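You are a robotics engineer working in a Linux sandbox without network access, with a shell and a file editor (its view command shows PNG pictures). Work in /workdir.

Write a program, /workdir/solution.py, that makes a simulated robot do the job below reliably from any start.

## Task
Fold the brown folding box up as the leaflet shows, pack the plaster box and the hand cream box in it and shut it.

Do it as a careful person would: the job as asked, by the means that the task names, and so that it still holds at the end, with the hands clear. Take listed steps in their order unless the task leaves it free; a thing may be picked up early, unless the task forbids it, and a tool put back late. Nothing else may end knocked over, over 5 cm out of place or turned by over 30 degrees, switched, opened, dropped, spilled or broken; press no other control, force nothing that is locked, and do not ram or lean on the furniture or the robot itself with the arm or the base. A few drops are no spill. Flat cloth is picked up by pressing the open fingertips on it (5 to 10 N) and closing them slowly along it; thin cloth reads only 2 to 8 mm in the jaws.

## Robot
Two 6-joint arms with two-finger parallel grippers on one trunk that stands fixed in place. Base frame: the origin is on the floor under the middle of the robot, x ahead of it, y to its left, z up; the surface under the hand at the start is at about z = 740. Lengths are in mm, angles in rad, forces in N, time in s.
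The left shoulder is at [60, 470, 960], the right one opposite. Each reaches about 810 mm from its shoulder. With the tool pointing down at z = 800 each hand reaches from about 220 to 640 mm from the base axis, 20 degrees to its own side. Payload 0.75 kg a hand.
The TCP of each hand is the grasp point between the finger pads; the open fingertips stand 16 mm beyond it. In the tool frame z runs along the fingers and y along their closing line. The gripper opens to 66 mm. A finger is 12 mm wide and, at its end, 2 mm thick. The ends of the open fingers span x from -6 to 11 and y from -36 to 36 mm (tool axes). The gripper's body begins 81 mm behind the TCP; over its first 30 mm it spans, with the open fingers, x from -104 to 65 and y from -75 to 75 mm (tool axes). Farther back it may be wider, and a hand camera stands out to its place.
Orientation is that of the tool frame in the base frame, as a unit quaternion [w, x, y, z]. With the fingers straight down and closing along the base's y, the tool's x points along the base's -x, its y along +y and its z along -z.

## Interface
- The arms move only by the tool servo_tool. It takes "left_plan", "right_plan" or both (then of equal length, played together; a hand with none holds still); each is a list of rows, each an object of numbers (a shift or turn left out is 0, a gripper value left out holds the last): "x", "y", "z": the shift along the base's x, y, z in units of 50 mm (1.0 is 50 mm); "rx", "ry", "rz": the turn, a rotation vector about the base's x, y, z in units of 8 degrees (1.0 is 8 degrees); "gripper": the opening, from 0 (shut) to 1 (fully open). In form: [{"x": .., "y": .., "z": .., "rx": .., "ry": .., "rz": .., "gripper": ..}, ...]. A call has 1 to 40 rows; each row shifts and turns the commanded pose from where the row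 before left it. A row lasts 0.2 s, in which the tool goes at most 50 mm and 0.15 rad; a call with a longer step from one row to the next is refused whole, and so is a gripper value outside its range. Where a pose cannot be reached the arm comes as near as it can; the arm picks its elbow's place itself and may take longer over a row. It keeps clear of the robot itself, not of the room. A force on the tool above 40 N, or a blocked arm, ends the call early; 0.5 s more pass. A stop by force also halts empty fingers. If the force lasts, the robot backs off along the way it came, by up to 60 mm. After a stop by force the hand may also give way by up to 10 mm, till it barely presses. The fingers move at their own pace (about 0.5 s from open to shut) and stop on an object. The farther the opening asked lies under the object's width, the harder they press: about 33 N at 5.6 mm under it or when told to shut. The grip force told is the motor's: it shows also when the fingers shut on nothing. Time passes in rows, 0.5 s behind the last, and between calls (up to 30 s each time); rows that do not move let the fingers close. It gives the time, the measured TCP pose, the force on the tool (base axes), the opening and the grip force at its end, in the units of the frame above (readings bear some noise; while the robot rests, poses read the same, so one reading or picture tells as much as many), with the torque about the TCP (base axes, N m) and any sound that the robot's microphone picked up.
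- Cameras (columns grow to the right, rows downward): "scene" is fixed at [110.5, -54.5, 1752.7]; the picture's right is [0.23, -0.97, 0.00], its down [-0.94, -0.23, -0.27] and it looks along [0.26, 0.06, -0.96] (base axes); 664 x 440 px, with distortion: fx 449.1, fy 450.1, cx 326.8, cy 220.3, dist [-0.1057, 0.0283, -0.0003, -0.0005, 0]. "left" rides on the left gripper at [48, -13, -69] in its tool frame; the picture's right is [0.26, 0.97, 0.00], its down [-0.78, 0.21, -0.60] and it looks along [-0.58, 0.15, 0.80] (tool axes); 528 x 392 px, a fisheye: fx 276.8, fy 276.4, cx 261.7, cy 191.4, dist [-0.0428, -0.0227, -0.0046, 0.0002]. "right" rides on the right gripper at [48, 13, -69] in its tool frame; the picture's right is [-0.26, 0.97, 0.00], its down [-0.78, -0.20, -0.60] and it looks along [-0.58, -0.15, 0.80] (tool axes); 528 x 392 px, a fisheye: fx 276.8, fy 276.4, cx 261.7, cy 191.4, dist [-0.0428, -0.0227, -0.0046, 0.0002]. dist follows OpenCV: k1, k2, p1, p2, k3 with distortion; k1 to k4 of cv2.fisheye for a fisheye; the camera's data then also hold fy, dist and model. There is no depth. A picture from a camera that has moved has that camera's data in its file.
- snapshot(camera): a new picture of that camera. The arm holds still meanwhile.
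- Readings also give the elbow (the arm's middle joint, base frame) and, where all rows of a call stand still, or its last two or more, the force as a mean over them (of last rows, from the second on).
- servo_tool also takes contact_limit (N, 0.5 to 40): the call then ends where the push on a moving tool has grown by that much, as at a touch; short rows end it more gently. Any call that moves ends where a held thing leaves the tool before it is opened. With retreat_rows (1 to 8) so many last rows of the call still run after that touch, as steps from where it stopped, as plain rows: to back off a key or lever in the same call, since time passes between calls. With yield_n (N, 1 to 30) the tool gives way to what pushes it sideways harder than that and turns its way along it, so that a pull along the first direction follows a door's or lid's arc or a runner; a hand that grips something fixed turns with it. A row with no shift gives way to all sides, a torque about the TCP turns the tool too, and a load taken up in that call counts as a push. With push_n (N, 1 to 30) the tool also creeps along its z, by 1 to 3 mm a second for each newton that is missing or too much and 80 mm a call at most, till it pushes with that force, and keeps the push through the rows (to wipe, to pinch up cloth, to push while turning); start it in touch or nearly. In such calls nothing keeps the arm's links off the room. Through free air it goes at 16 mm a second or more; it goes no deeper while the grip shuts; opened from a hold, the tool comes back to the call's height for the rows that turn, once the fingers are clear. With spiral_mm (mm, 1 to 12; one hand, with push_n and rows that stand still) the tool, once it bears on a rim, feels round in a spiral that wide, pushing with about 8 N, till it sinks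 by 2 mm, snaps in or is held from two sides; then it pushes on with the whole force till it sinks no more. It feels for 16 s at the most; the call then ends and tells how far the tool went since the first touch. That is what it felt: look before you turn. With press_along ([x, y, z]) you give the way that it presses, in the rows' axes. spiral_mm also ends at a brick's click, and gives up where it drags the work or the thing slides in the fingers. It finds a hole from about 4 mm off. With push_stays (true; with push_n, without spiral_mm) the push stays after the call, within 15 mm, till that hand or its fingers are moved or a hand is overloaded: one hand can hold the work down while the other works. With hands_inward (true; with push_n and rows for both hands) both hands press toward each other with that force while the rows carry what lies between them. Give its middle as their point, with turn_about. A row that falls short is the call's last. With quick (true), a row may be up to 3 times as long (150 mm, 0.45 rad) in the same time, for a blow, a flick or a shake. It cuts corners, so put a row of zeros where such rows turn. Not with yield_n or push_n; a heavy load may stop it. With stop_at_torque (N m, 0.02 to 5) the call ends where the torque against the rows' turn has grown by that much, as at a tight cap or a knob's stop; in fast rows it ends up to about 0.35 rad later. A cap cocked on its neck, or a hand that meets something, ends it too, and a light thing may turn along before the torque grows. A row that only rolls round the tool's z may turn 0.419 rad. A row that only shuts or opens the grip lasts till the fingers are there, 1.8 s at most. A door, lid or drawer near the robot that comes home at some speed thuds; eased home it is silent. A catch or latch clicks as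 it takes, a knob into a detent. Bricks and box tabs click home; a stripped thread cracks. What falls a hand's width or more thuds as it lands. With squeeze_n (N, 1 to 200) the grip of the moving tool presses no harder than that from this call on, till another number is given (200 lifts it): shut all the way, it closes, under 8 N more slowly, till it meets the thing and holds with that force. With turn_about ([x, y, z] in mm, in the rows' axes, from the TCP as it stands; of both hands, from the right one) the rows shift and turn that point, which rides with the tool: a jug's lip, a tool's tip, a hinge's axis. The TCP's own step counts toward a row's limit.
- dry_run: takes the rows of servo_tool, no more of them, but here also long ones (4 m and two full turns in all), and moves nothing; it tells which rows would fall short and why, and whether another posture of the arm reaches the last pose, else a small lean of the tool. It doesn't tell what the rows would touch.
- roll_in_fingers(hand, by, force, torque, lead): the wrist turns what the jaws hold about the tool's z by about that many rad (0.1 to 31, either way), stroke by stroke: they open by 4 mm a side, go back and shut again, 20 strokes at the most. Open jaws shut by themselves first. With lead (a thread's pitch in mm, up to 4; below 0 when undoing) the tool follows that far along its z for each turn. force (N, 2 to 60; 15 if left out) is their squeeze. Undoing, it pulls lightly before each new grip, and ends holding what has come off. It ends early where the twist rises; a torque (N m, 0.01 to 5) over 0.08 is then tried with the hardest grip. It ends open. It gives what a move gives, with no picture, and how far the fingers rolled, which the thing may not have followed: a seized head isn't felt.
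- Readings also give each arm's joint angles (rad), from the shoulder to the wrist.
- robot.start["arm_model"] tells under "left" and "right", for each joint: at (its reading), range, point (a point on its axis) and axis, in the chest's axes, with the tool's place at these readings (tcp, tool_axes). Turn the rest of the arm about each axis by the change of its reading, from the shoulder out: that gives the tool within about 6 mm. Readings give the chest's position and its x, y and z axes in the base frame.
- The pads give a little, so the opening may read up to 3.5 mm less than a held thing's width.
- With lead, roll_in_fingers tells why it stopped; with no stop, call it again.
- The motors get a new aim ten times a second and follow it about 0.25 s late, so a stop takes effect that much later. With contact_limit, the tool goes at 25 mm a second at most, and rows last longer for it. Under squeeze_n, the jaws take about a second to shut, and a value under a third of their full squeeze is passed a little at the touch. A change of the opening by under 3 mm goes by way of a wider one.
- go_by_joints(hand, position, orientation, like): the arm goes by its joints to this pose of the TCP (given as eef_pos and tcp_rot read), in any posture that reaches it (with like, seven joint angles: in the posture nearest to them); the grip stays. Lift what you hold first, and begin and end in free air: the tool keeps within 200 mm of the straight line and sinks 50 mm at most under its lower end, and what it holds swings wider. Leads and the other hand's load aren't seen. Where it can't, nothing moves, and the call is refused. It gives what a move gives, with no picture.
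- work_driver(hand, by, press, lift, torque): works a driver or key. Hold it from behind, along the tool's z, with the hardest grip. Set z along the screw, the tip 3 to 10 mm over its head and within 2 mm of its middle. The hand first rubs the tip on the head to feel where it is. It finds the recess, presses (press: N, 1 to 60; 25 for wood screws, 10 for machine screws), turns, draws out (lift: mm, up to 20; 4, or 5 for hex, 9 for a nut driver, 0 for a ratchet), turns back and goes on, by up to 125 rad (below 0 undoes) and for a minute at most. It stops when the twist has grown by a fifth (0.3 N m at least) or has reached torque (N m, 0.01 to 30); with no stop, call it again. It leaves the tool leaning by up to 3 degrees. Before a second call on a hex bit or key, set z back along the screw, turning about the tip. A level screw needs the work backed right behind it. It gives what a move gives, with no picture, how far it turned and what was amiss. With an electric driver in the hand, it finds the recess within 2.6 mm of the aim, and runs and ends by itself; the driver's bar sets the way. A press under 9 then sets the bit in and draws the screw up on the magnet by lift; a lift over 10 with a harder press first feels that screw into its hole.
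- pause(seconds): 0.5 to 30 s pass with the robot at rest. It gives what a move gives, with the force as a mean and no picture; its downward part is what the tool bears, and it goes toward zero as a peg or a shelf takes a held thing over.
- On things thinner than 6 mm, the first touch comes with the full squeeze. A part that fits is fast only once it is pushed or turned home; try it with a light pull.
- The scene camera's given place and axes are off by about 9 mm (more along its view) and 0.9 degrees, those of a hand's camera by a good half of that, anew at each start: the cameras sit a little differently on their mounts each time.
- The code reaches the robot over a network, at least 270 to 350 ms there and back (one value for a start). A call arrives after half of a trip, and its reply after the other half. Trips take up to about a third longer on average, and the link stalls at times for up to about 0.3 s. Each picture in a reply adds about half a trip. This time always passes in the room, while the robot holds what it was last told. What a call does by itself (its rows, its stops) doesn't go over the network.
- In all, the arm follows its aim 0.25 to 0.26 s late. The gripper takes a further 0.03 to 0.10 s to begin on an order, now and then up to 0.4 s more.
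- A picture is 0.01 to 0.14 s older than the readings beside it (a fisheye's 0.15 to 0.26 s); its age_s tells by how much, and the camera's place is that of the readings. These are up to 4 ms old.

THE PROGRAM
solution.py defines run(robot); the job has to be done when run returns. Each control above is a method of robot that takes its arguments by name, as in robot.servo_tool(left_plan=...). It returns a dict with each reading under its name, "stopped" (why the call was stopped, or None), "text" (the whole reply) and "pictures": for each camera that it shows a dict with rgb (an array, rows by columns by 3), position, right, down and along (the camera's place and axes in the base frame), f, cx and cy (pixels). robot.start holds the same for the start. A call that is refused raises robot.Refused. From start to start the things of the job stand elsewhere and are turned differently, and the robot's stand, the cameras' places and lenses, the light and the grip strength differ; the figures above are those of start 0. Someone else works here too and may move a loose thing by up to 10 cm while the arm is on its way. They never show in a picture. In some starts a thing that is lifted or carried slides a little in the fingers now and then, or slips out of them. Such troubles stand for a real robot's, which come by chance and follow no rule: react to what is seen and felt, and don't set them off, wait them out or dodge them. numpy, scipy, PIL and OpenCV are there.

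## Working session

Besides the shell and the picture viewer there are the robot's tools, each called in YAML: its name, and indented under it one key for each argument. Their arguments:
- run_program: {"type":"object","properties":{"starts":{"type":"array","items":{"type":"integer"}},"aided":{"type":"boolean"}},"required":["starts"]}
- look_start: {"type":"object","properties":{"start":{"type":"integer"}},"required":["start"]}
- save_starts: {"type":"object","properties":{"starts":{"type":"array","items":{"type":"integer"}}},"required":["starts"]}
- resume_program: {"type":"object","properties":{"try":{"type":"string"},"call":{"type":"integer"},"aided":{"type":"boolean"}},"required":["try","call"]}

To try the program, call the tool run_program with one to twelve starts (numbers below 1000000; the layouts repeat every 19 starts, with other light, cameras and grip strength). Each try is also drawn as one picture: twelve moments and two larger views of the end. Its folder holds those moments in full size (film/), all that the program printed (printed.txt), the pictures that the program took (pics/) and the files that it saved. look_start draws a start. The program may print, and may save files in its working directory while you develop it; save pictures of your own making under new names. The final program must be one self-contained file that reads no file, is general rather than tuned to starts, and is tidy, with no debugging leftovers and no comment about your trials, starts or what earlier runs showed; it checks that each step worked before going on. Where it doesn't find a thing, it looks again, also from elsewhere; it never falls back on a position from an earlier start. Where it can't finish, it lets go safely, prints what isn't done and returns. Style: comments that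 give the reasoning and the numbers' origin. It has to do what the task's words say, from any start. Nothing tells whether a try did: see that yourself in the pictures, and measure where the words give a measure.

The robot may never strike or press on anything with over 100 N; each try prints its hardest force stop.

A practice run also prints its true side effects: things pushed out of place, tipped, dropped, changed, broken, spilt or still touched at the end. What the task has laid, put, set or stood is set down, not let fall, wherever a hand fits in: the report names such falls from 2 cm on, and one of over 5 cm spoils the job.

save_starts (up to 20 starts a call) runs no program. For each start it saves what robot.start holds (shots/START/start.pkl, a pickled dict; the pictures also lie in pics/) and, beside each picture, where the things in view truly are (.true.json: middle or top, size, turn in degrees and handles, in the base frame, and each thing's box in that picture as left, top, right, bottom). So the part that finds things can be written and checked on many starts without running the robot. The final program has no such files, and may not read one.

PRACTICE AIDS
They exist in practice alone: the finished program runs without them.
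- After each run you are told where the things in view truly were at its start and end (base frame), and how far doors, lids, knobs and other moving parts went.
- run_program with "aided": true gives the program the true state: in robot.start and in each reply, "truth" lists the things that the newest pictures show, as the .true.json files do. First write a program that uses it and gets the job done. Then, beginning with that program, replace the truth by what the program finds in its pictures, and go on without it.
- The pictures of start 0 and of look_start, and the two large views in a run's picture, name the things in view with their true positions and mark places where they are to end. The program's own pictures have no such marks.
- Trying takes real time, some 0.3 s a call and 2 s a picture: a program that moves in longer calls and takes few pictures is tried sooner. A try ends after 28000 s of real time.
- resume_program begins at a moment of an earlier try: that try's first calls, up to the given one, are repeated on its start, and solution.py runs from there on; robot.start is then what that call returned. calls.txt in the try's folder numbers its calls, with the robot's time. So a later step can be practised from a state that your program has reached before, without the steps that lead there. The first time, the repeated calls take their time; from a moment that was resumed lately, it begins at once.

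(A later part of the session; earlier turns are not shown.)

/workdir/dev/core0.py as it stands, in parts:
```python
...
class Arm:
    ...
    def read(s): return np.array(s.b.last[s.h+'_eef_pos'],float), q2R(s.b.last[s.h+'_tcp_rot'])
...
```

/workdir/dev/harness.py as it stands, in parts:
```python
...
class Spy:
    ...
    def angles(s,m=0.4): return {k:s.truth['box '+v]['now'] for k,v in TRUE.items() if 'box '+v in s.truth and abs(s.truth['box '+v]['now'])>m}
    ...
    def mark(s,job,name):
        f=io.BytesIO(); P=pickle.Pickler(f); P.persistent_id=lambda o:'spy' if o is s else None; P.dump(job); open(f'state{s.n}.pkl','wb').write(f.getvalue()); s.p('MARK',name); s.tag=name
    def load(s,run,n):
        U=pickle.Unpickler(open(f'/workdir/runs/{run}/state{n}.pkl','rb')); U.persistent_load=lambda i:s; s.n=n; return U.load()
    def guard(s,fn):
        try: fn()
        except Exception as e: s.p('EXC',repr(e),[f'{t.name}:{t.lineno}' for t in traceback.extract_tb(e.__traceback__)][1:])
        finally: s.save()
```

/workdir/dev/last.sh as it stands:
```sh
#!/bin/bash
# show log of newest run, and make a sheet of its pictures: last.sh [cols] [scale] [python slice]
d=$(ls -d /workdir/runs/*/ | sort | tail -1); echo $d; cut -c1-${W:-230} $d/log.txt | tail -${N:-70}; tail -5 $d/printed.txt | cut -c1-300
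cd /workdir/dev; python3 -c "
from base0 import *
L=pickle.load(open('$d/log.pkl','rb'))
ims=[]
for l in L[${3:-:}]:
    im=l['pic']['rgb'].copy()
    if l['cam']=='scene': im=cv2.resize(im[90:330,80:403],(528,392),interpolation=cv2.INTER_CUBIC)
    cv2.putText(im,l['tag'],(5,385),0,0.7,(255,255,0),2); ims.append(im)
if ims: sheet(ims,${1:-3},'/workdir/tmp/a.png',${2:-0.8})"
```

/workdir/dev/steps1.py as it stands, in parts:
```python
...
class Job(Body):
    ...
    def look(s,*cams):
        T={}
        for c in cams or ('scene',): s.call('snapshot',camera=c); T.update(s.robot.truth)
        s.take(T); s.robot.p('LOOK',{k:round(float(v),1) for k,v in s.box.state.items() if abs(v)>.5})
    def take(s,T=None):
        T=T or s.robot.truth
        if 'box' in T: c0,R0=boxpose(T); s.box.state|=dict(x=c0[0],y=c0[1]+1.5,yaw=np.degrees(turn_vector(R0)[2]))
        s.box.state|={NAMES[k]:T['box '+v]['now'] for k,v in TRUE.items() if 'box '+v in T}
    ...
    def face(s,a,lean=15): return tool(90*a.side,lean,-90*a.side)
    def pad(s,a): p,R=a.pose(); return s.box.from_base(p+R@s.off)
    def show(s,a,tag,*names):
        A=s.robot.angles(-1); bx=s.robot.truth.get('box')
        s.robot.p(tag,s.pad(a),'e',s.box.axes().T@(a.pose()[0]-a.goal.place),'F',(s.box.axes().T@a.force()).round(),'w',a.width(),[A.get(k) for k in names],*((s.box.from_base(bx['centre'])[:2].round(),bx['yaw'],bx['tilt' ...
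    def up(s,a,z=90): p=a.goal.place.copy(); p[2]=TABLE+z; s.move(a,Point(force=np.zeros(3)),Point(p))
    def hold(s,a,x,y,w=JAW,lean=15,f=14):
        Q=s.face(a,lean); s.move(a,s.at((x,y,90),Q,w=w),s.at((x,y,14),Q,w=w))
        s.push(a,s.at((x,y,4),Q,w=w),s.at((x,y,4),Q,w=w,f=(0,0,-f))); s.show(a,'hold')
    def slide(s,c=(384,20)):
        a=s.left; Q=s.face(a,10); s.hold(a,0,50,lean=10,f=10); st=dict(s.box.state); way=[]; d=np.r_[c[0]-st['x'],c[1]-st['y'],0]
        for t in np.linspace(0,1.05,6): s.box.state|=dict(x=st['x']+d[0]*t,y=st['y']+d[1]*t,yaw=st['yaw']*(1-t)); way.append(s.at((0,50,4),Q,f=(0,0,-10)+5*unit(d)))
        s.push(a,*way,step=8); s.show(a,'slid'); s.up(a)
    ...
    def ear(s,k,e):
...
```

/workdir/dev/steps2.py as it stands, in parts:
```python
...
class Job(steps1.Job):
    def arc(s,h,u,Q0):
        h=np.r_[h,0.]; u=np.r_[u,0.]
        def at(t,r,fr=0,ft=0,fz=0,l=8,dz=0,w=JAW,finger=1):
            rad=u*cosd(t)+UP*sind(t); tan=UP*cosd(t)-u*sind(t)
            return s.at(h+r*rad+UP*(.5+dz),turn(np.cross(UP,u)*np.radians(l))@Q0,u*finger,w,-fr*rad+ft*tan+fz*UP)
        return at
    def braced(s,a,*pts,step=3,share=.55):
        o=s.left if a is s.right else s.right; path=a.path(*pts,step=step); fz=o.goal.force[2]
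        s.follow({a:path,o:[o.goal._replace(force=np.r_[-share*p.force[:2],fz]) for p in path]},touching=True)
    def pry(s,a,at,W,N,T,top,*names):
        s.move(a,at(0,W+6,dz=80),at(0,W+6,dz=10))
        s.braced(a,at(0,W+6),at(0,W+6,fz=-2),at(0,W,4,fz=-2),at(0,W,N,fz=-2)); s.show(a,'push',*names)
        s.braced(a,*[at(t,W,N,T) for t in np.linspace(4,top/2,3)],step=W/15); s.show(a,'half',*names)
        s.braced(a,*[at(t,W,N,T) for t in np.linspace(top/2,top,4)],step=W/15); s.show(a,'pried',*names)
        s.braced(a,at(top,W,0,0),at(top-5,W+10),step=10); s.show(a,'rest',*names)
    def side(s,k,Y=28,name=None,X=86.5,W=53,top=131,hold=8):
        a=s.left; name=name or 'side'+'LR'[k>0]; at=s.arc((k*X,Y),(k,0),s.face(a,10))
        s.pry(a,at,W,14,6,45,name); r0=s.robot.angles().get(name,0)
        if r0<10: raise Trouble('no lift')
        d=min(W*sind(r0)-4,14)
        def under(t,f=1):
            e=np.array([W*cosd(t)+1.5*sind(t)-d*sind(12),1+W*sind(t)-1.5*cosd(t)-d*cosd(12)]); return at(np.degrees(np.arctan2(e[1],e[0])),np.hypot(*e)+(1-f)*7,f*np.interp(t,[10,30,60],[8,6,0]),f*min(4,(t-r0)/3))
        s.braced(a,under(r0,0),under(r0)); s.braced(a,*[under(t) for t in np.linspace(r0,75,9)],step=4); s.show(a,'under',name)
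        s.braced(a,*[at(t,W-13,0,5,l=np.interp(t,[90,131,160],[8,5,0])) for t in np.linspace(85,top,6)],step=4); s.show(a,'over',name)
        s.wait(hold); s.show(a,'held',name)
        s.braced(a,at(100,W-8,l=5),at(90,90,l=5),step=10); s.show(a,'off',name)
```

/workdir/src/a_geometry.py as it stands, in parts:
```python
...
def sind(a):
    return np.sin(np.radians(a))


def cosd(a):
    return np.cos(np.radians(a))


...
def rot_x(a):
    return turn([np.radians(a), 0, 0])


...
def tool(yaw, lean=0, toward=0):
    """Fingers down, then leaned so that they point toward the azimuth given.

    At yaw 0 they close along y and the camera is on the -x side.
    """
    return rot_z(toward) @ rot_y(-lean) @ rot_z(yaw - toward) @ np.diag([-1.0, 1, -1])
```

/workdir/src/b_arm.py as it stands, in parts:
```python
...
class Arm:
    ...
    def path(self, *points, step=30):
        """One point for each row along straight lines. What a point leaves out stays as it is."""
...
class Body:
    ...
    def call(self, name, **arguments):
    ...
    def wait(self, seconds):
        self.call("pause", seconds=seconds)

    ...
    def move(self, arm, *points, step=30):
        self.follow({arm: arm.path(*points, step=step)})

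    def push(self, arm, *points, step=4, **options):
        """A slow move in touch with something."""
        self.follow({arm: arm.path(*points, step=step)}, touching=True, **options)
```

```bash
cd /workdir && dev/last.sh 3 0.7 3:
```

```text
/workdir/runs/031_start9/
2 LOOK {'x': 421.8, 'y': 67.3, 'yaw': 3.6}
4 hold [-1.5 51.5  2.9] e [-1.5  1.5 -1. ] F [ 0. -3. 17.] w 65.9 [] [ 1. -2.] 4.0 0
5 slid [-2.6 50.7  3.7] e [-2.6  0.7 -0.3] F [ 4. -1.  6.] w 65.9 [] [ 8. -3.] 3.0 0
7 LOOK {'x': 384.0, 'y': 47.3, 'yaw': 2.8}
9 hold [ -2.2 -28.    5.7] e [-2.2  2.   1.7] F [ 3.  3. 21.] w 65.8 [] [2. 4.] 3.0 0
10 LOOK {'x': 386.1, 'y': 52.3, 'yaw': 3.2}
12 push [-138.7   32.4   -2.4] e [ 0.8  3.4 -2.5] F [-16.   6.   2.] w 66.0 [-0.0] [ 1. -2.] 3.0 0
13 half [-133.9   32.3   18.6] e [ 1.5  3.1 -1.6] F [-16.   6.   0.] w 66.0 [23.2] [ 2. -2.] 3.0 0
14 pried [-111.5   31.2   38.1] e [12.4  2.7  1. ] F [-5. -1. -2.] w 65.9 [60.3] [ 2. -2.] 3.0 0
15 rest [-133.8   27.    41.5] e [ 1.  -1.1  0.6] F [ 1. -2. -2.] w 65.9 [28.2] [ 2. -2.] 3.0 0
17 under [-98.8  29.   38.7] e [0.  0.5 0.4] F [-5.  3. -1.] w 65.9 [74.4] [ 2. -2.] 3.0 0
18 over [-70.8  26.4  32.5] e [-10.4  -2.3   1.5] F [-14.   8.  16.] w 65.9 [115.2] [ 3. -3.] 2.0 0
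19 held [-69.3  26.   32.3] e [-8.9 -2.6  1.4] F [-13.   5.  14.] w 65.9 [115.5] [ 4. -5.] 2.0 0
20 off [-86.5  27.9  90.2] e [ 0.  -0.1 -0.3] F [-0.  0. -1.] w 65.9 [67.6] [ 4. -5.] 2.0 0
22 push [136.7  27.6   0.6] e [-2.7 -0.5  0.6] F [17.  1.  7.] w 66.1 [0.0] [-0. -2.] 2.0 0
23 half [129.1  32.8   9.6] e [-6.2  4.1 -9.7] F [14.  2. -2.] w 66.1 [9.7] [-5. -2.] 4.0 0
24 pried [94.8 17.9 13.4] e [-28.7  -9.6 -21.9] F [ 5. -4. -2.] w 66.1 [0.0] [-6. -3.] 5.0 0
25 rest [131.6  29.4  32. ] e [-3.1  1.2 -8.4] F [-5.  4.  1.] w 66.1 [0.0] [-6. -3.] 5.0 0
25 EXC Trouble('no lift') ['<lambda>:4', 'main:8', 'side:23']
```

```bash
cd /workdir && cat > solution.py <<'EOF'
import sys; sys.path.insert(0,'/workdir/dev')
from steps2 import *
def run(robot):
    s=Spy(robot); s.guard(lambda:main(s))
def main(spy):
    s=spy.load('025_start9',11); s.__class__=Job; L,R=s.arms; a=L; k=1; name='sideR'
    s.push(R,Point(force=np.array([0,0,-19.])))
    for l,m in ((8,10),(4,0),(4,10)):
        spy.p('--',l,m); s.take(); at=s.arc((86.5,10),(1,0),s.face(a,m))
        s.move(a,at(0,58,dz=40,l=l),at(0,58,dz=10,l=l))
        s.braced(a,at(0,58,l=l),at(0,58,fz=-3,l=l),at(0,53,5,fz=-3,l=l),at(0,53,10,fz=-5,l=l),share=.7); s.show(a,'push',name)
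        for N in (10,13,16,19,22,25):
            s.braced(a,at(8,53,N,4,l=l),share=.7); s.show(a,N,name)
            if s.pad(a)[0]<122: break
        s.braced(a,at(8,53,0,0,l=l),at(15,62,l=l))
EOF
```

```text
(no output)
```

resume_program:
  try: "025_start9"
  call: 11
  aided: true

```text
start 9: the program ran to its end; ended at 70 s after 28 calls; force stops 0; side effects: order box is still touched; picture: runs/032_start9/film.png
truly, at the start (base frame, mm): brown folding box middle [422.0, 66.0, 741.0], turned 4.0 degrees; plaster box middle [495.0, -320.0, 751.0], turned -171.0 degrees; brown folding box inside top [422.0, 68.0, 743.0], turned 4.0 degrees; hand cream box middle [576.0, -211.0, 753.0], turned 147.0 degrees; brown folding box inner wall middle [432.0, -96.0, 741.0], turned to -0.0 degrees (shut 90.0, open 0.0); brown folding box left side middle [309.0, 59.0, 741.0], turned to -0.0 degrees (shut 90.0, open 0.0); brown folding box left back ear middle [302.0, 161.0, 741.0], turned to 0.0 degrees (shut 90.0, open 0.0); brown folding box wall top middle [430.0, -67.0, 741.0], turned to -0.0 degrees (shut 90.0, open 0.0); brown folding box back wall middle [415.0, 169.0, 741.0], turned to -0.0 degrees (shut 90.0, open 0.0); brown folding box left front ear middle [316.0, -44.0, 741.0], turned to -0.0 degrees (shut 90.0, open 0.0); brown folding box front wall middle [428.0, -37.0, 741.0], turned to -0.0 degrees (shut 90.0, open 0.0); brown folding box left lid wing middle [307.0, 263.0, 741.0], turned to 0.0 degrees (shut 90.0, open 0.0); yellow-taped parcel middle [388.0, -435.0, 761.0], turned -93.0 degrees; brown folding box lid middle [409.0, 267.0, 741.0], turned to 0.0 degrees (shut 90.0, open 0.0); brown folding box right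 side middle [535.0, 73.0, 741.0], turned to -0.0 degrees (shut 90.0, open 0.0); brown folding box right back ear middle [528.0, 175.0, 741.0], turned to 0.0 degrees (shut 90.0, open 0.0)
truly, at the end (base frame, mm): brown folding box middle [331.0, 52.0, 741.0], turned 10.0 degrees; plaster box middle [495.0, -320.0, 751.0], turned -171.0 degrees; brown folding box inside top [331.0, 53.0, 743.0], turned 10.0 degrees; hand cream box middle [576.0, -211.0, 753.0], turned 147.0 degrees; brown folding box right side middle [442.0, 72.0, 742.0], turned to 1.3 degrees (shut 90.0, open 0.0); brown folding box front wall middle [349.0, -50.0, 742.0], turned to 0.3 degrees (shut 90.0, open 0.0); brown folding box right front ear middle [460.0, -29.0, 742.0], turned to 0.0 degrees (shut 90.0, open 0.0); brown folding box right back ear middle [424.0, 173.0, 742.0], turned to 0.1 degrees (shut 90.0, open 0.0); brown folding box wall top middle [354.0, -79.0, 742.0], turned to -0.0 degrees (shut 90.0, open 0.0); brown folding box inner wall middle [360.0, -108.0, 742.0], turned to -0.0 degrees (shut 90.0, open 0.0); brown folding box back wall middle [313.0, 153.0, 741.0], turned to 0.0 degrees (shut 90.0, open 0.0); brown folding box left side middle [219.0, 32.0, 742.0], turned to 0.3 degrees (shut 90.0, open 0.0); brown folding box left front ear middle [238.0, -69.0, 742.0], turned to 0.1 degrees (shut 90.0, open 0.0); brown folding box right lid wing middle [395.0, 271.0, 742.0], turned to 0.1 degrees (shut 90.0, open 0.0); brown folding box left back ear middle [201.0, 133.0, 742.0], turned to -0.1 degrees (shut 90.0, open 0.0); brown folding box lid middle [295.0, 250.0, 741.0], turned to -0.0 degrees (shut 90.0, open 0.0)
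truly, parts that move: brown folding box inner wall turns from 90 (shut) to 0 (open) degrees: -0 at the start, -0 to -0 on the way, -0 at the end; brown folding box left side turns from 90 (shut) to 0 (open) degrees: -0 at the start, -0 to 0.3 on the way, 0.3 at the end; brown folding box left back ear turns from 90 (shut) to 0 (open) degrees: 0 at the start, -0.1 to 0.1 on the way, -0.1 at the end; brown folding box wall top turns from 90 (shut) to 0 (open) degrees: -0 at the start, -0 to -0 on the way, -0 at the end; brown folding box back wall turns from 90 (shut) to 0 (open) degrees: -0 at the start, -0 to -0 on the way, 0 at the end; brown folding box left front ear turns from 90 (shut) to 0 (open) degrees: -0 at the start, -0 to 0.1 on the way, 0.1 at the end; brown folding box front wall turns from 90 (shut) to 0 (open) degrees: -0 at the start, -0 to 0.6 on the way, 0.3 at the end; brown folding box left lid wing turns from 90 (shut) to 0 (open) degrees: 0 at the start, 0 to 0 on the way, -0 at the end
```

```bash
cd /workdir && dev/last.sh
```

```text
/workdir/runs/032_start9/
12 -- 8 10
14 push [138.1   9.2   0.6] e [-1.4 -1.1  0.3] F [11. -2. 10.] w 66.0 [0.2] [ 1. -2.] 3.0 0
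15 10 [137.2   9.9   5.1] e [-1.8 -0.5 -2.2] F [12.  2. -2.] w 66.0 [4.8] [-0. -2.] 3.0 0
16 13 [137.3   9.9   5.3] e [-1.7 -0.7 -1.9] F [16.  0. -2.] w 66.1 [5.1] [-0. -2.] 3.0 0
17 16 [137.1   9.9   5.2] e [-1.8 -0.8 -2. ] F [16.  3. -0.] w 66.1 [4.9] [-0. -2.] 3.0 0
18 19 [132.7  12.    0.8] e [-6.2  1.2 -5.9] F [15.  5.  1.] w 66.1 [0.5] [-3. -4.] 5.0 0
19 22 [130.4  11.8   0.8] e [-8.4  0.9 -5.5] F [16.  4.  5.] w 66.1 [0.3] [-5. -6.] 6.0 0
20 25 [129.1  11.4   1. ] e [-9.7  0.3 -5.2] F [18.  8. 10.] w 66.1 [0.2] [-6. -7.] 6.0 0
21 -- 4 0
23 push [136.8   9.2  -0.2] e [-2.7 -1.1 -0.3] F [10.  0.  6.] w 66.0 [1.3] [-0. -1.] 6.0 0
24 10 [135.6  10.4   3.2] e [-3.3  0.1 -4.1] F [11.  1. -2.] w 66.0 [4.7] [-1. -1.] 6.0 0
25 13 [135.4  10.7   3.2] e [-3.6  0.1 -4. ] F [17. -2. -1.] w 66.1 [4.8] [-1. -1.] 7.0 0
26 16 [135.   10.9   3.1] e [-4.  -0.  -3.9] F [16.  3. -1.] w 66.1 [4.7] [-2. -1.] 7.0 0
27 19 [133.8  11.8   2. ] e [-5.2  0.7 -4.8] F [19.  5.  1.] w 66.1 [3.7] [-3. -1.] 7.0 0
28 22 [127.7  10.6   0.3] e [-11.2  -0.7  -5.7] F [15.  7.  1.] w 66.1 [2.0] [-8. -3.] 7.0 0
29 25 [124.2   8.8  -0.1] e [-14.7  -2.5  -5.9] F [18.  5. 10.] w 66.1 [1.5] [-13.  -5.] 7.0 0
30 -- 4 10
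32 push [137.7  10.5   0.7] e [-1.8  0.2  0.5] F [ 8.  1. 10.] w 66.0 [1.3] [-1. -1.] 7.0 0
33 10 [135.   11.2   3.9] e [-4.   0.5 -3.3] F [10.  0. -3.] w 66.0 [4.3] [-2. -1.] 8.0 0
34 13 [134.8  11.4   4.1] e [-4.2  0.7 -3.1] F [14. -0. -2.] w 66.0 [4.6] [-2. -1.] 8.0 0
35 16 [134.5  11.5   4.1] e [-4.5  0.6 -3. ] F [17.  1. -0.] w 66.1 [4.6] [-2. -1.] 8.0 0
36 19 [132.3  13.3   1.6] e [-6.6  2.4 -5.2] F [17.  4.  0.] w 66.1 [2.1] [-4. -1.] 9.0 0
37 22 [130.8  13.3   0.8] e [-8.2  2.1 -5.7] F [17.  5.  8.] w 66.1 [1.3] [-6. -1.] 9.0 0
38 25 [128.   13.3   0.7] e [-10.9   2.1  -5.5] F [17.  5.  9.] w 66.1 [1.3] [-8. -3.] 10.0 0
```

```bash
cd /workdir && python3 - <<'EOF'
s=open('dev/steps2.py').read()
s=s.replace("share=.55","share=.65")
s=s.replace("def side(s,k,Y=28,","def side(s,k,Yp=-18,Y=35,")
s=s.replace("""at=s.arc((k*X,Y),(k,0),s.face(a,10))
        s.pry(a,at,W,14,6,45,name); r0=""","""at=s.arc((k*X,Y),(k,0),s.face(a,15))
        s.pry(a,s.arc((k*X,Yp),(k,0),s.face(a,3),5),W,14,5,40,name); s.take(); r0=""")
s=s.replace("def arc(s,h,u,Q0):","def arc(s,h,u,Q0,l0=8):").replace("fz=0,l=8,dz=0,w=JAW,finger","fz=0,l=l0,dz=0,w=JAW,finger")
open('dev/steps2.py','w').write(s)
EOF
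cat > solution.py <<'EOF'
import sys; sys.path.insert(0,'/workdir/dev')
from steps2 import *
def run(robot):
    s=Spy(robot); s.guard(lambda:main(s))
def main(spy):
    s=Job(spy); L,R=s.arms
    s.look(); s.slide((372,78)); s.look(); s.move(L,s.at((-80,60,100),s.face(L))); s.hold(R,25,-20,66,22,20); s.look()
    s.side(-1); s.take(); s.up(R,30); s.hold(R,-25,-20,66,22,20); s.take(); s.move(L,s.at((0,110,110),s.face(L)),s.at((100,80,100),s.face(L))); spy.mark(s,'near')
    s.side(1,hold=28); s.look('left','scene'); spy.mark(s,'sides')
    s.ear(1,1); s.look('left'); s.ear(-1,1); s.look('left','scene')
EOF
```

```text
(no output)
```

run_program:
  starts: [9]
  aided: true

```text
start 9: the program ran to its end; ended at 157 s after 48 calls; force stops 0; side effects: order box is still touched; picture: runs/033_start9/film.png
truly, at the start (base frame, mm): brown folding box middle [422.0, 66.0, 741.0], turned 4.0 degrees; plaster box middle [495.0, -320.0, 751.0], turned -171.0 degrees; brown folding box inside top [422.0, 68.0, 743.0], turned 4.0 degrees; hand cream box middle [576.0, -211.0, 753.0], turned 147.0 degrees; brown folding box inner wall middle [432.0, -96.0, 741.0], turned to -0.0 degrees (shut 90.0, open 0.0); brown folding box left side middle [309.0, 59.0, 741.0], turned to -0.0 degrees (shut 90.0, open 0.0); brown folding box left back ear middle [302.0, 161.0, 741.0], turned to 0.0 degrees (shut 90.0, open 0.0); brown folding box wall top middle [430.0, -67.0, 741.0], turned to -0.0 degrees (shut 90.0, open 0.0); brown folding box back wall middle [415.0, 169.0, 741.0], turned to -0.0 degrees (shut 90.0, open 0.0); brown folding box left front ear middle [316.0, -44.0, 741.0], turned to -0.0 degrees (shut 90.0, open 0.0); brown folding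 box front wall middle [428.0, -37.0, 741.0], turned to -0.0 degrees (shut 90.0, open 0.0); brown folding box left lid wing middle [307.0, 263.0, 741.0], turned to 0.0 degrees (shut 90.0, open 0.0); yellow-taped parcel middle [388.0, -435.0, 761.0], turned -93.0 degrees; brown folding box lid middle [409.0, 267.0, 741.0], turned to 0.0 degrees (shut 90.0, open 0.0); brown folding box right side middle [535.0, 73.0, 741.0], turned to -0.0 degrees (shut 90.0, open 0.0); brown folding box right back ear middle [528.0, 175.0, 741.0], turned to 0.0 degrees (shut 90.0, open 0.0)
truly, at the end (base frame, mm): brown folding box middle [374.0, 79.0, 741.0], turned 5.0 degrees; plaster box middle [495.0, -320.0, 751.0], turned -171.0 degrees; brown folding box inside top [374.0, 81.0, 743.0], turned 5.0 degrees; hand cream box middle [576.0, -211.0, 753.0], turned 147.0 degrees; brown folding box left side middle [284.0, 71.0, 768.0], turned to 81.2 degrees (shut 90.0, open 0.0); brown folding box front wall middle [383.0, -24.0, 742.0], turned to 0.9 degrees (shut 90.0, open 0.0); brown folding box left back ear middle [275.0, 173.0, 768.0], turned to -0.7 degrees (shut 90.0, open 0.0); brown folding box left front ear middle [293.0, -31.0, 768.0], turned to -0.7 degrees (shut 90.0, open 0.0); brown folding box wall top middle [386.0, -54.0, 742.0], turned to -0.0 degrees (shut 90.0, open 0.0); brown folding box right side middle [465.0, 87.0, 768.0], turned to 80.1 degrees (shut 90.0, open 0.0); brown folding box back wall middle [365.0, 182.0, 742.0], turned to 0.1 degrees (shut 90.0, open 0.0); brown folding box inner wall middle [389.0, -83.0, 743.0], turned to -0.0 degrees (shut 90.0, open 0.0); brown folding box right front ear middle [475.0, -15.0, 768.0], turned to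 -1.2 degrees (shut 90.0, open 0.0); brown folding box left lid wing middle [254.0, 273.0, 742.0], turned to 0.0 degrees (shut 90.0, open 0.0); brown folding box right back ear middle [456.0, 189.0, 768.0], turned to -0.7 degrees (shut 90.0, open 0.0); brown folding box lid middle [356.0, 279.0, 742.0], turned to -0.2 degrees (shut 90.0, open 0.0)
truly, parts that move: brown folding box inner wall turns from 90 (shut) to 0 (open) degrees: -0 at the start, -0 to -0 on the way, -0 at the end; brown folding box left side turns from 90 (shut) to 0 (open) degrees: -0 at the start, -0 to 137.8 on the way, 81.2 at the end; brown folding box left back ear turns from 90 (shut) to 0 (open) degrees: 0 at the start, -6.5 to 0.1 on the way, -0.7 at the end; brown folding box wall top turns from 90 (shut) to 0 (open) degrees: -0 at the start, -0 to -0 on the way, -0 at the end; brown folding box back wall turns from 90 (shut) to 0 (open) degrees: -0 at the start, -3.4 to 0.1 on the way, 0.1 at the end; brown folding box left front ear turns from 90 (shut) to 0 (open) degrees: -0 at the start, -6.6 to -0 on the way, -0.7 at the end; brown folding box front wall turns from 90 (shut) to 0 (open) degrees: -0 at the start, -0 to 1.1 on the way, 0.9 at the end; brown folding box left lid wing turns from 90 (shut) to 0 (open) degrees: 0 at the start, 0 to 0 on the way, 0 at the end
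```

```bash
cd /workdir && dev/last.sh 3 0.7 3:
```

```text
/workdir/runs/033_start9/
2 LOOK {'x': 421.8, 'y': 67.3, 'yaw': 3.6}
4 hold [-1.5 51.5  2.9] e [-1.5  1.5 -1. ] F [ 0. -3. 17.] w 65.9 [] [ 1. -2.] 4.0 0
5 slid [-3.5 52.8  3.6] e [-3.5  2.8 -0.4] F [ 4. -3.  6.] w 65.9 [] [ 8. -4.] 3.0 0
7 LOOK {'x': 376.2, 'y': 76.5, 'yaw': 2.8}
10 hold [ 23.8 -17.8   5.6] e [-1.2  2.2  1.6] F [ 7. 11. 29.] w 66.1 [] [1. 4.] 3.0 0
11 LOOK {'x': 377.5, 'y': 82.5, 'yaw': 3.4}
13 push [-140.   -13.6   -2.7] e [-0.5  3.6 -2.8] F [-18.   1.  -0.] w 66.0 [0.1] [-1. -1.] 3.0 0
14 half [-137.2  -14.    14.9] e [-0.9  2.5 -3. ] F [-19.   3.  -1.] w 66.0 [19.5] [ 0. -2.] 3.0 0
15 pried [-112.6  -11.2   34. ] e [14.4  6.3  0.8] F [-5. -0.  0.] w 65.9 [59.9] [ 0. -2.] 3.0 0
16 rest [-137.1  -17.    35.6] e [ 1.   1.  -0.9] F [ 2. -4. -0.] w 65.9 [28.1] [ 0. -2.] 3.0 0
18 under [-99.2  36.4  37.9] e [-0.5  1.  -0.6] F [-3.  2. -3.] w 65.9 [76.6] [-1. -2.] 4.0 0
19 over [-62.6  36.4  28.9] e [-2.4  1.3 -1.9] F [-7.  1.  6.] w 65.9 [136.1] [-1. -2.] 3.0 0
20 held [-61.8  36.3  28.1] e [-1.6  1.2 -2.7] F [-6.  3.  5.] w 65.9 [137.8] [-1. -2.] 3.0 0
21 off [-86.9  35.3  89.8] e [-0.4  0.4 -0.8] F [ 1. -0. -1.] w 65.9 [81.3] [-1. -2.] 3.0 0
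24 hold [-25.2 -20.1   5.2] e [-0.2 -0.1  1.2] F [ 4.  6. 26.] w 66.1 [] [-0. -1.] 4.0 0
25 MARK near
27 push [136.4 -18.6   0. ] e [-3.1 -1.1  0.1] F [14.  3.  2.] w 66.0 [0.2] [-1. -3.] 4.0 0
28 half [134.7 -18.   13.8] e [-1.6 -0.5 -4.1] F [22. -4. -1.] w 66.0 [15.3] [-1. -3.] 4.0 0
29 pried [127.2 -17.4  30.1] e [ 0.1 -0.  -3.8] F [18. -2.  4.] w 66.0 [34.8] [-2. -3.] 4.0 0
30 rest [135.9 -17.1  28.3] e [-2.2  0.8 -8.1] F [-4.  5.  1.] w 65.9 [12.2] [-2. -3.] 4.0 0
32 under [99.7 35.  41.5] e [-0.4 -0.4 -3.4] F [ 8. -2. -1.] w 65.9 [72.2] [-0. -1.] 5.0 0
33 over [59.  34.5 29.4] e [-1.2 -0.7 -1.2] F [ 6. -4.  1.] w 65.9 [134.6] [-0. -1.] 5.0 0
34 held [57.3 35.1 31. ] e [-3.  -0.   0.5] F [ 4. -0.  1.] w 65.9 [134.6] [-2. -2.] 5.0 0
35 off [85.4 35.3 84.7] e [-1.1  0.1 -5.5] F [-0.  1. -2.] w 65.9 [80.1] [-2. -2.] 5.0 0
37 LOOK {'near side': 81.3, 'near front ear': -0.7, 'near back ear': -0.7, 'far side': 80.1, 'far front ear': -1.2, 'far back ear': -1.2, 'x': 375.0, 'y': 80.7, 'yaw': 4.6}
37 MARK sides
39 0 [ 90.7 109.   26.8] e [-1.  -0.  -3.4] F [ 4. -2. -2.] w 65.8 [93.7, 7.3] [-0. -2.] 5.0 0
40 30 [ 76.9 107.9  27.8] e [ 3.3  3.8 -2.2] F [ 8.  1. -2.] w 65.7 [106.4, 10.1] [-0. -2.] 5.0 0
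41 60 [ 71.2 102.8  28.8] e [10.7 12.  -0.9] F [8. 7. 0.] w 64.9 [114.4, 10.1] [-0. -2.] 5.0 1
42 90 [59.6 74.5 31. ] e [3.9 1.6 1.3] F [0. 2. 4.] w 65.7 [134.6, -0.1] [-0. -2.] 5.0 0
43 120 [61.8 56.3 29.1] e [ 1.3  1.4 -0.8] F [-1.  3.  2.] w 65.7 [134.5, -0.7] [-1. -2.] 5.0 0
44 pinch [83.  40.2 26.3] e [-1.2  2.3 -3.8] F [-1.  3.  1.] w 9.7 [108.6, -0.7] [-1. -2.] 5.0 0
45 held [83.4 38.8 26.4] e [-0.8  0.8 -3.7] F [-0.  2.  1.] w 9.7 [108.1, -0.7] [-1. -2.] 5.0 0
46 off [64.  51.  77.3] e [-0.1  1.2 -8. ] F [ 1.  0. -2.] w 66.0 [80.1, -0.7] [-1. -2.] 5.0 0
47 LOOK {'front wall': 1.0, 'near side': 81.2, 'near front ear': -0.7, 'near back ear': -0.7, 'far side': 80.1, 'far front ear': -1.2, 'far back ear': -0.7, 'x': 374.0, 'y': 80.5, 'yaw': 5.3}
48    ! left hand out of reach, approached as far as the arm can: row 10 (row 10: the arm would meet the robot's body; short by 34.0 mm and 0.035 rad)
48 EXC Trouble('a move fell short') ['<lambda>:4', 'main:10', 'ear:54', 'move:230', 'follow:224']
```

```bash
cd /workdir && cat >> dev/steps2.py <<'EOF'
    def ear(s,k,e):
        a=s.left if e>0 else s.right; sn='side'+'LR'[k>0]; name='fb'[e>0]+'ear'+'LR'[k>0]; Q=s.face(a,15); z=30; x0=88
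        def at(t,r=36,dz=0,w=10,back=0): return s.at((k*(x0-r*sind(t)+back),e*(73.2+r*cosd(t)),z+dz),Q,(-k,0,0),w)
        s.move(a,at(0,38,55,back=26),at(0,38,back=26))
        s.push(a,at(0,38,back=10),at(30,38,back=8),at(50,38,back=6),step=6); s.show(a,50,sn,name)
        s.push(a,at(70,38,w=28),at(90,38,w=50),at(105,w=50),at(120,w=50),step=30); s.show(a,120,sn,name)
        s.push(a,at(135,w=36),at(150,w=23),at(166,w=12),step=30); s.show(a,'pinch',sn,name)
        s.wait(8); s.show(a,'held',sn,name)
        s.move(a,at(150,w=33),at(130,dz=25,w=50),at(130,dz=55,w=50),step=10); s.show(a,'off',sn,name)
EOF
cat > solution.py <<'EOF'
import sys; sys.path.insert(0,'/workdir/dev')
from steps2 import *
def run(robot):
    s=Spy(robot); s.guard(lambda:main(s))
def main(spy):
    s=spy.load('033_start9',37); L,R=s.arms
    for k in (1,-1):
        s.move(L,s.at((k*100,110,90),s.face(L))); s.up(R,25); s.hold(R,k*27,-45,66,22,14,25); s.take(); s.ear(k,1)
    s.up(R); s.look('left','scene')
    for k in (-1,1):
        s.move(R,s.at((k*100,-110,90),s.face(R))); s.up(L,90); s.hold(L,k*27,35,66,15,14); s.take(); s.ear(k,-1)
    s.look('right','scene'); spy.mark(s,'ears')
EOF
sed -i 's/def hold(s,a,x,y,w=JAW,lean=15,f=14):/def hold(s,a,x,y,w=JAW,lean=15,f=14,z=90):/; s/s.move(a,s.at((x,y,90),Q,w=w)/s.move(a,s.at((x,y,z),Q,w=w)/' dev/steps1.py
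```

```text
(no output)
```

resume_program:
  try: "033_start9"
  call: 37
  aided: true

```text
start 9: the program ran to its end; ended at 218 s after 37 calls; force stops 0; side effects: order box is still touched; order box right back ear is still touched; picture: runs/034_start9/film.png
truly, at the start (base frame, mm): brown folding box middle [422.0, 66.0, 741.0], turned 4.0 degrees; plaster box middle [495.0, -320.0, 751.0], turned -171.0 degrees; brown folding box inside top [422.0, 68.0, 743.0], turned 4.0 degrees; hand cream box middle [576.0, -211.0, 753.0], turned 147.0 degrees; brown folding box inner wall middle [432.0, -96.0, 741.0], turned to -0.0 degrees (shut 90.0, open 0.0); brown folding box left side middle [309.0, 59.0, 741.0], turned to -0.0 degrees (shut 90.0, open 0.0); brown folding box left back ear middle [302.0, 161.0, 741.0], turned to 0.0 degrees (shut 90.0, open 0.0); brown folding box wall top middle [430.0, -67.0, 741.0], turned to -0.0 degrees (shut 90.0, open 0.0); brown folding box back wall middle [415.0, 169.0, 741.0], turned to -0.0 degrees (shut 90.0, open 0.0); brown folding box left front ear middle [316.0, -44.0, 741.0], turned to -0.0 degrees (shut 90.0, open 0.0); brown folding box front wall middle [428.0, -37.0, 741.0], turned to -0.0 degrees (shut 90.0, open 0.0); brown folding box left lid wing middle [307.0, 263.0, 741.0], turned to 0.0 degrees (shut 90.0, open 0.0); yellow-taped parcel middle [388.0, -435.0, 761.0], turned -93.0 degrees; brown folding box lid middle [409.0, 267.0, 741.0], turned to 0.0 degrees (shut 90.0, open 0.0); brown folding box right side middle [535.0, 73.0, 741.0], turned to -0.0 degrees (shut 90.0, open 0.0); brown folding box right back ear middle [528.0, 175.0, 741.0], turned to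 0.0 degrees (shut 90.0, open 0.0)
truly, at the end (base frame, mm): brown folding box middle [372.0, 75.0, 741.0], turned 7.0 degrees; plaster box middle [495.0, -320.0, 751.0], turned -171.0 degrees; brown folding box inside top [372.0, 77.0, 743.0], turned 7.0 degrees; hand cream box middle [576.0, -211.0, 753.0], turned 147.0 degrees; brown folding box right back ear middle [431.0, 168.0, 774.0], turned to 64.8 degrees (shut 90.0, open 0.0); brown folding box back wall middle [360.0, 178.0, 741.0], turned to 0.1 degrees (shut 90.0, open 0.0); brown folding box right front ear middle [478.0, -16.0, 767.0], turned to -0.8 degrees (shut 90.0, open 0.0); brown folding box right side middle [466.0, 86.0, 767.0], turned to 73.3 degrees (shut 90.0, open 0.0); brown folding box left back ear middle [298.0, 148.0, 774.0], turned to 75.0 degrees (shut 90.0, open 0.0); brown folding box left side middle [280.0, 64.0, 767.0], turned to 75.8 degrees (shut 90.0, open 0.0); brown folding box wall top middle [388.0, -57.0, 742.0], turned to -0.0 degrees (shut 90.0, open 0.0); brown folding box front wall middle [384.0, -27.0, 742.0], turned to 0.4 degrees (shut 90.0, open 0.0); brown folding box inner wall middle [391.0, -86.0, 742.0], turned to -0.0 degrees (shut 90.0, open 0.0); brown folding box left front ear middle [315.0, 1.0, 774.0], turned to 101.4 degrees (shut 90.0, open 0.0); brown folding box lid middle [349.0, 275.0, 742.0], turned to -0.1 degrees (shut 90.0, open 0.0); brown folding box right lid wing middle [450.0, 290.0, 742.0], turned to 0.1 degrees (shut 90.0, open 0.0)
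truly, parts that move: brown folding box inner wall turns from 90 (shut) to 0 (open) degrees: -0 at the start, -0 to -0 on the way, -0 at the end; brown folding box left side turns from 90 (shut) to 0 (open) degrees: -0 at the start, -0 to 137.8 on the way, 75.8 at the end; brown folding box left back ear turns from 90 (shut) to 0 (open) degrees: 0 at the start, -6.5 to 168.6 on the way, 75 at the end; brown folding box wall top turns from 90 (shut) to 0 (open) degrees: -0 at the start, -0 to -0 on the way, -0 at the end; brown folding box back wall turns from 90 (shut) to 0 (open) degrees: -0 at the start, -1.1 to 0.2 on the way, 0.1 at the end; brown folding box left front ear turns from 90 (shut) to 0 (open) degrees: -0 at the start, -6.6 to 170.1 on the way, 101.4 at the end; brown folding box front wall turns from 90 (shut) to 0 (open) degrees: -0 at the start, -0 to 1 on the way, 0.4 at the end; brown folding box left lid wing turns from 90 (shut) to 0 (open) degrees: 0 at the start, 0 to 0 on the way, 0 at the end
```

```bash
cd /workdir && dev/last.sh 2 0.9
```

```text
/workdir/runs/034_start9/
41 hold [ 26.6 -44.8   5.7] e [-0.4  0.2  1.7] F [ 5.  7. 21.] w 65.6 [] [ 1. -1.] 5.0 0
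43 50 [ 71.3 103.6  30. ] e [ 6.4  6.1 -0.1] F [ 8.  2. -2.] w 9.9 [94.3, 38.8] [-1. -2.] 5.0 0
44 120 [53.2 57.6 26.9] e [-3.7  2.5 -3.3] F [-2.  3.  1.] w 50.0 [81.4, 130.7] [-5. -2.] 7.0 0
45 pinch [75.9 42.5 25. ] e [-3.4  4.2 -5. ] F [-4.  6.  4.] w 10.0 [80.0, 172.0] [-5. -2.] 7.0 0
46 held [74.6 37.4 25.2] e [-4.7 -0.8 -4.8] F [-3.  1.  1.] w 11.9 [81.0, 170.2] [-4. -2.] 7.0 0
47 off [58.9 50.1 79.8] e [-1.5  0.3 -5.5] F [-0. -0. -2.] w 49.9 [71.9, 101.6] [-4. -2.] 7.0 0
51 hold [-26.6 -44.7   5.4] e [0.4 0.3 1.4] F [ 6.  8. 17.] w 65.5 [] [-4. -3.] 7.0 0
53 50 [-68.1 100.5  28.7] e [-3.2  2.8 -1.3] F [-2.  3.  1.] w 10.5 [90.1, 54.2] [-0. -2.] 7.0 0
54 120 [-57.6  59.9  26.8] e [-0.8  4.5 -3. ] F [-1.  3.  0.] w 50.5 [79.6, 119.2] [-0. -2.] 7.0 0
55 pinch [-80.4  43.4  25.3] e [-1.2  5.1 -4.6] F [-1.  4.  1.] w 10.7 [87.5, 168.6] [-0. -3.] 7.0 0
56 held [-81.4  41.2  25.3] e [-2.1  3.  -4.6] F [-2.  1.  1.] w 11.8 [85.0, 167.7] [-1. -3.] 7.0 0
57 off [-60.7  51.8  81.5] e [-0.3  1.6 -3.5] F [-1. -0. -2.] w 49.8 [74.0, 99.1] [-1. -3.] 7.0 0
60 LOOK {'front wall': 0.8, 'near side': 74.0, 'near front ear': -1.3, 'near back ear': 98.9, 'far side': 71.9, 'far front ear': -0.8, 'far back ear': 101.2, 'x': 371.0, 'y': 77.9, 'yaw': 6.9}
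64 hold [-27.2  38.6   3.6] e [-0.2  3.6 -0.4] F [-0. -1. 26.] w 65.3 [] [-0. -2.] 7.0 0
66 50 [-67.8 -98.8  28.3] e [-2.9 -1.2 -1.6] F [-4. -4.  1.] w 9.1 [84.5, 60.8] [-0. -1.] 7.0 0
67 120 [-57.4 -58.5  25.9] e [-0.6 -3.2 -4.1] F [-3. -4.  0.] w 50.2 [80.9, 126.9] [-0. -1.] 7.0 0
68 pinch [-79.7 -42.4  24.8] e [-0.4 -4.1 -5.2] F [-1. -4.  1.] w 11.9 [81.9, 169.3] [-0. -1.] 7.0 0
69 held [-80.1 -40.8  24.8] e [-0.8 -2.6 -5.1] F [-1. -2.  1.] w 11.9 [81.4, 170.1] [-0. -1.] 7.0 0
70 off [-59.8 -48.9  86.7] e [0.6 1.1 1.7] F [-1.  0. -2.] w 50.0 [75.8, 101.6] [-0. -1.] 7.0 0
74 hold [26.3 36.7  3.6] e [-0.7  1.7 -0.4] F [ 2. -3. 22.] w 65.2 [] [ 1. -3.] 7.0 0
74 EXC OutOfReach('the right hand cannot reach [504. -23. 824.]') ['<lambda>:4', 'main:11', 'ear:34', 'move:230', 'path:108', 'joints_for:100']
```

```bash
cd /workdir && python3 - <<'EOF'
s=open('dev/steps2.py').read()
s=s.replace("Yp=-18,Y=35","Yp=12,Y=55").replace("top=131,hold","top=147,hold")
s=s.replace("Q=s.face(a,15); z=30; x0=88","Q=s.face(a,18); z=33; x0=88")
s=s.replace("at(135,w=36),at(150,w=23),at(166,w=12),step=30)","at(132,w=35),at(145,w=24),step=30)")
s=s.replace("s.move(a,at(150,w=33),at(130,dz=25,w=50),at(130,dz=55,w=50),step=10)","s.move(a,at(125,w=33),at(100,w=40),at(75,w=40),at(70,dz=55,w=40),step=10)")
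s+='''
    def front(s):
        a=s.right; N=('front','top','inner','fearL','fearR','sideL','sideR'); at=s.arc((0,-76.5),(0,-1),tool(0),5); W=110
        s.pry(a,at,W,9,3,32,*N); r0=s.robot.angles().get('front',0)
        s.braced(a,at(2,W+8,l=15),at(2,W+8,l=15,w=20),at(r0-7,W,6,l=15,w=20),step=10)
        s.braced(a,*[at(t-7*cosd(t),W-14*sind(t)*sind(t),6*cosd(t)**2,3,l=15,w=20) for t in np.linspace(r0,88,9)],step=6); s.show(a,'up',*N)
    def roll(s):
        a=s.right; N=('front','top','inner','fearL','fearR','sideL','sideR')
        def at(t,w,r=38,l=15,dy=0,dz=0): return s.at((0,-74+r*sind(t)+dy,56+r*cosd(t)+dz),rot_x(l)@tool(0),(0,1,0),w)
        s.move(a,at(0,20,dy=-50,dz=10),at(0,20,dy=-50,dz=40),at(0,10,dy=-105,dz=40),at(0,10,dy=-105,dz=-45),step=15); s.show(a,'behind',*N)
        s.push(a,at(0,10,dy=-45,dz=-15),at(0,10,dy=-8),step=6); s.show(a,0,*N)
        for t,w in ((30,25),(60,42),(90,52),(110,48),(130,36),(150,24),(170,12),(175,0)):
            s.push(a,at(t,w,l=np.interp(t,[110,150],[15,0])),step=8); s.show(a,t,*N)
            if t in (60,110): s.call('snapshot',camera='right')
        s.wait(3); s.move(a,at(160,30,l=0),at(160,30,l=0,dz=80),step=10); s.show(a,'off',*N)
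'''
open('dev/steps2.py','w').write(s)
EOF
cat > solution.py <<'EOF'
import sys; sys.path.insert(0,'/workdir/dev')
from steps2 import *
def run(robot):
    s=Spy(robot); s.guard(lambda:main(s))
def main(spy):
    s=Job(spy); L,R=s.arms
    s.look(); s.slide((372,45)); s.look(); s.move(L,s.at((-80,100,100),s.face(L))); s.hold(R,25,10,66,22,20); s.look()
    s.side(-1); s.take(); s.move(L,s.at((0,130,110),s.face(L)),s.at((100,100,100),s.face(L))); s.up(R,25); s.hold(R,-25,10,66,22,20,25); s.take(); spy.mark(s,'near')
    s.side(1); spy.mark(s,'sides')
    for k in (1,-1):
        s.move(L,s.at((k*100,110,90),s.face(L))); s.up(R,25); s.hold(R,k*27,-25,66,22,16,25); s.take(); s.ear(k,1)
    s.up(R)
    for k in (-1,1):
        s.move(R,s.at((k*100,-110,90),s.face(R))); z=90 if k<0 else 25; s.up(L,z); s.hold(L,k*27,15,66,15,14,z); s.take(); s.ear(k,-1)
    s.move(R,s.at((0,-190,100),tool(0))); s.up(L,25); s.hold(L,0,15,66,15,14,25); s.look('right','scene'); spy.mark(s,'ears')
    s.front(); s.look('right'); spy.mark(s,'front'); s.roll(); s.look('right','scene'); spy.mark(s,'rolled')
EOF
```

```text
(no output)
```

run_program:
  starts: [9]
  aided: true

```text
start 9: the program ran to its end; ended at 270 s after 101 calls; force stops 1, the hardest at 40 N; side effects: order box is still touched; order box inner is still touched; picture: runs/035_start9/film.png
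truly, at the start (base frame, mm): brown folding box middle [422.0, 66.0, 741.0], turned 4.0 degrees; plaster box middle [495.0, -320.0, 751.0], turned -171.0 degrees; brown folding box inside top [422.0, 68.0, 743.0], turned 4.0 degrees; hand cream box middle [576.0, -211.0, 753.0], turned 147.0 degrees; brown folding box inner wall middle [432.0, -96.0, 741.0], turned to -0.0 degrees (shut 90.0, open 0.0); brown folding box left side middle [309.0, 59.0, 741.0], turned to -0.0 degrees (shut 90.0, open 0.0); brown folding box left back ear middle [302.0, 161.0, 741.0], turned to 0.0 degrees (shut 90.0, open 0.0); brown folding box wall top middle [430.0, -67.0, 741.0], turned to -0.0 degrees (shut 90.0, open 0.0); brown folding box back wall middle [415.0, 169.0, 741.0], turned to -0.0 degrees (shut 90.0, open 0.0); brown folding box left front ear middle [316.0, -44.0, 741.0], turned to -0.0 degrees (shut 90.0, open 0.0); brown folding box front wall middle [428.0, -37.0, 741.0], turned to -0.0 degrees (shut 90.0, open 0.0); brown folding box left lid wing middle [307.0, 263.0, 741.0], turned to 0.0 degrees (shut 90.0, open 0.0); yellow-taped parcel middle [388.0, -435.0, 761.0], turned -93.0 degrees; brown folding box lid middle [409.0, 267.0, 741.0], turned to 0.0 degrees (shut 90.0, open 0.0); brown folding box right side middle [535.0, 73.0, 741.0], turned to -0.0 degrees (shut 90.0, open 0.0); brown folding box right back ear middle [528.0, 175.0, 741.0], turned to 0.0 degrees (shut 90.0, open 0.0)
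truly, at the end (base frame, mm): brown folding box middle [385.0, 42.0, 741.0], turned 5.0 degrees; plaster box middle [495.0, -320.0, 751.0], turned -171.0 degrees; brown folding box inside top [384.0, 43.0, 743.0], turned 5.0 degrees; hand cream box middle [576.0, -211.0, 753.0], turned 147.0 degrees; brown folding box inner wall middle [388.0, -2.0, 797.0], turned to 10.6 degrees (shut 90.0, open 0.0); brown folding box wall top middle [391.0, -31.0, 795.0], turned to 76.5 degrees (shut 90.0, open 0.0); brown folding box front wall middle [391.0, -35.0, 768.0], turned to 89.9 degrees (shut 90.0, open 0.0); brown folding box right front ear middle [452.0, -14.0, 770.0], turned to 114.6 degrees (shut 90.0, open 0.0); brown folding box left front ear middle [329.0, -25.0, 770.0], turned to 112.9 degrees (shut 90.0, open 0.0); brown folding box right back ear middle [437.0, 121.0, 770.0], turned to 86.7 degrees (shut 90.0, open 0.0); brown folding box left back ear middle [319.0, 111.0, 770.0], turned to 87.3 degrees (shut 90.0, open 0.0); brown folding box back wall middle [376.0, 144.0, 742.0], turned to 0.1 degrees (shut 90.0, open 0.0); brown folding box right side middle [473.0, 49.0, 768.0], turned to 85.5 degrees (shut 90.0, open 0.0); brown folding box left side middle [296.0, 34.0, 768.0], turned to 85.7 degrees (shut 90.0, open 0.0); brown folding box lid middle [367.0, 242.0, 742.0], turned to -0.2 degrees (shut 90.0, open 0.0); brown folding box right lid wing middle [469.0, 254.0, 742.0], turned to 0.0 degrees (shut 90.0, open 0.0)
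truly, parts that move: brown folding box inner wall turns from 90 (shut) to 0 (open) degrees: -0 at the start, -0.2 to 19.2 on the way, 10.6 at the end; brown folding box left side turns from 90 (shut) to 0 (open) degrees: -0 at the start, -0 to 148.9 on the way, 85.7 at the end; brown folding box left back ear turns from 90 (shut) to 0 (open) degrees: 0 at the start, -36.7 to 147.6 on the way, 87.3 at the end; brown folding box wall top turns from 90 (shut) to 0 (open) degrees: -0 at the start, -0.4 to 77 on the way, 76.5 at the end; brown folding box back wall turns from 90 (shut) to 0 (open) degrees: -0 at the start, -0 to 0.2 on the way, 0.1 at the end; brown folding box left front ear turns from 90 (shut) to 0 (open) degrees: -0 at the start, -36.7 to 150.4 on the way, 112.9 at the end; brown folding box front wall turns from 90 (shut) to 0 (open) degrees: -0 at the start, -0 to 93.7 on the way, 89.9 at the end; brown folding box left lid wing turns from 90 (shut) to 0 (open) degrees: 0 at the start, 0 to 0 on the way, 0 at the end
```

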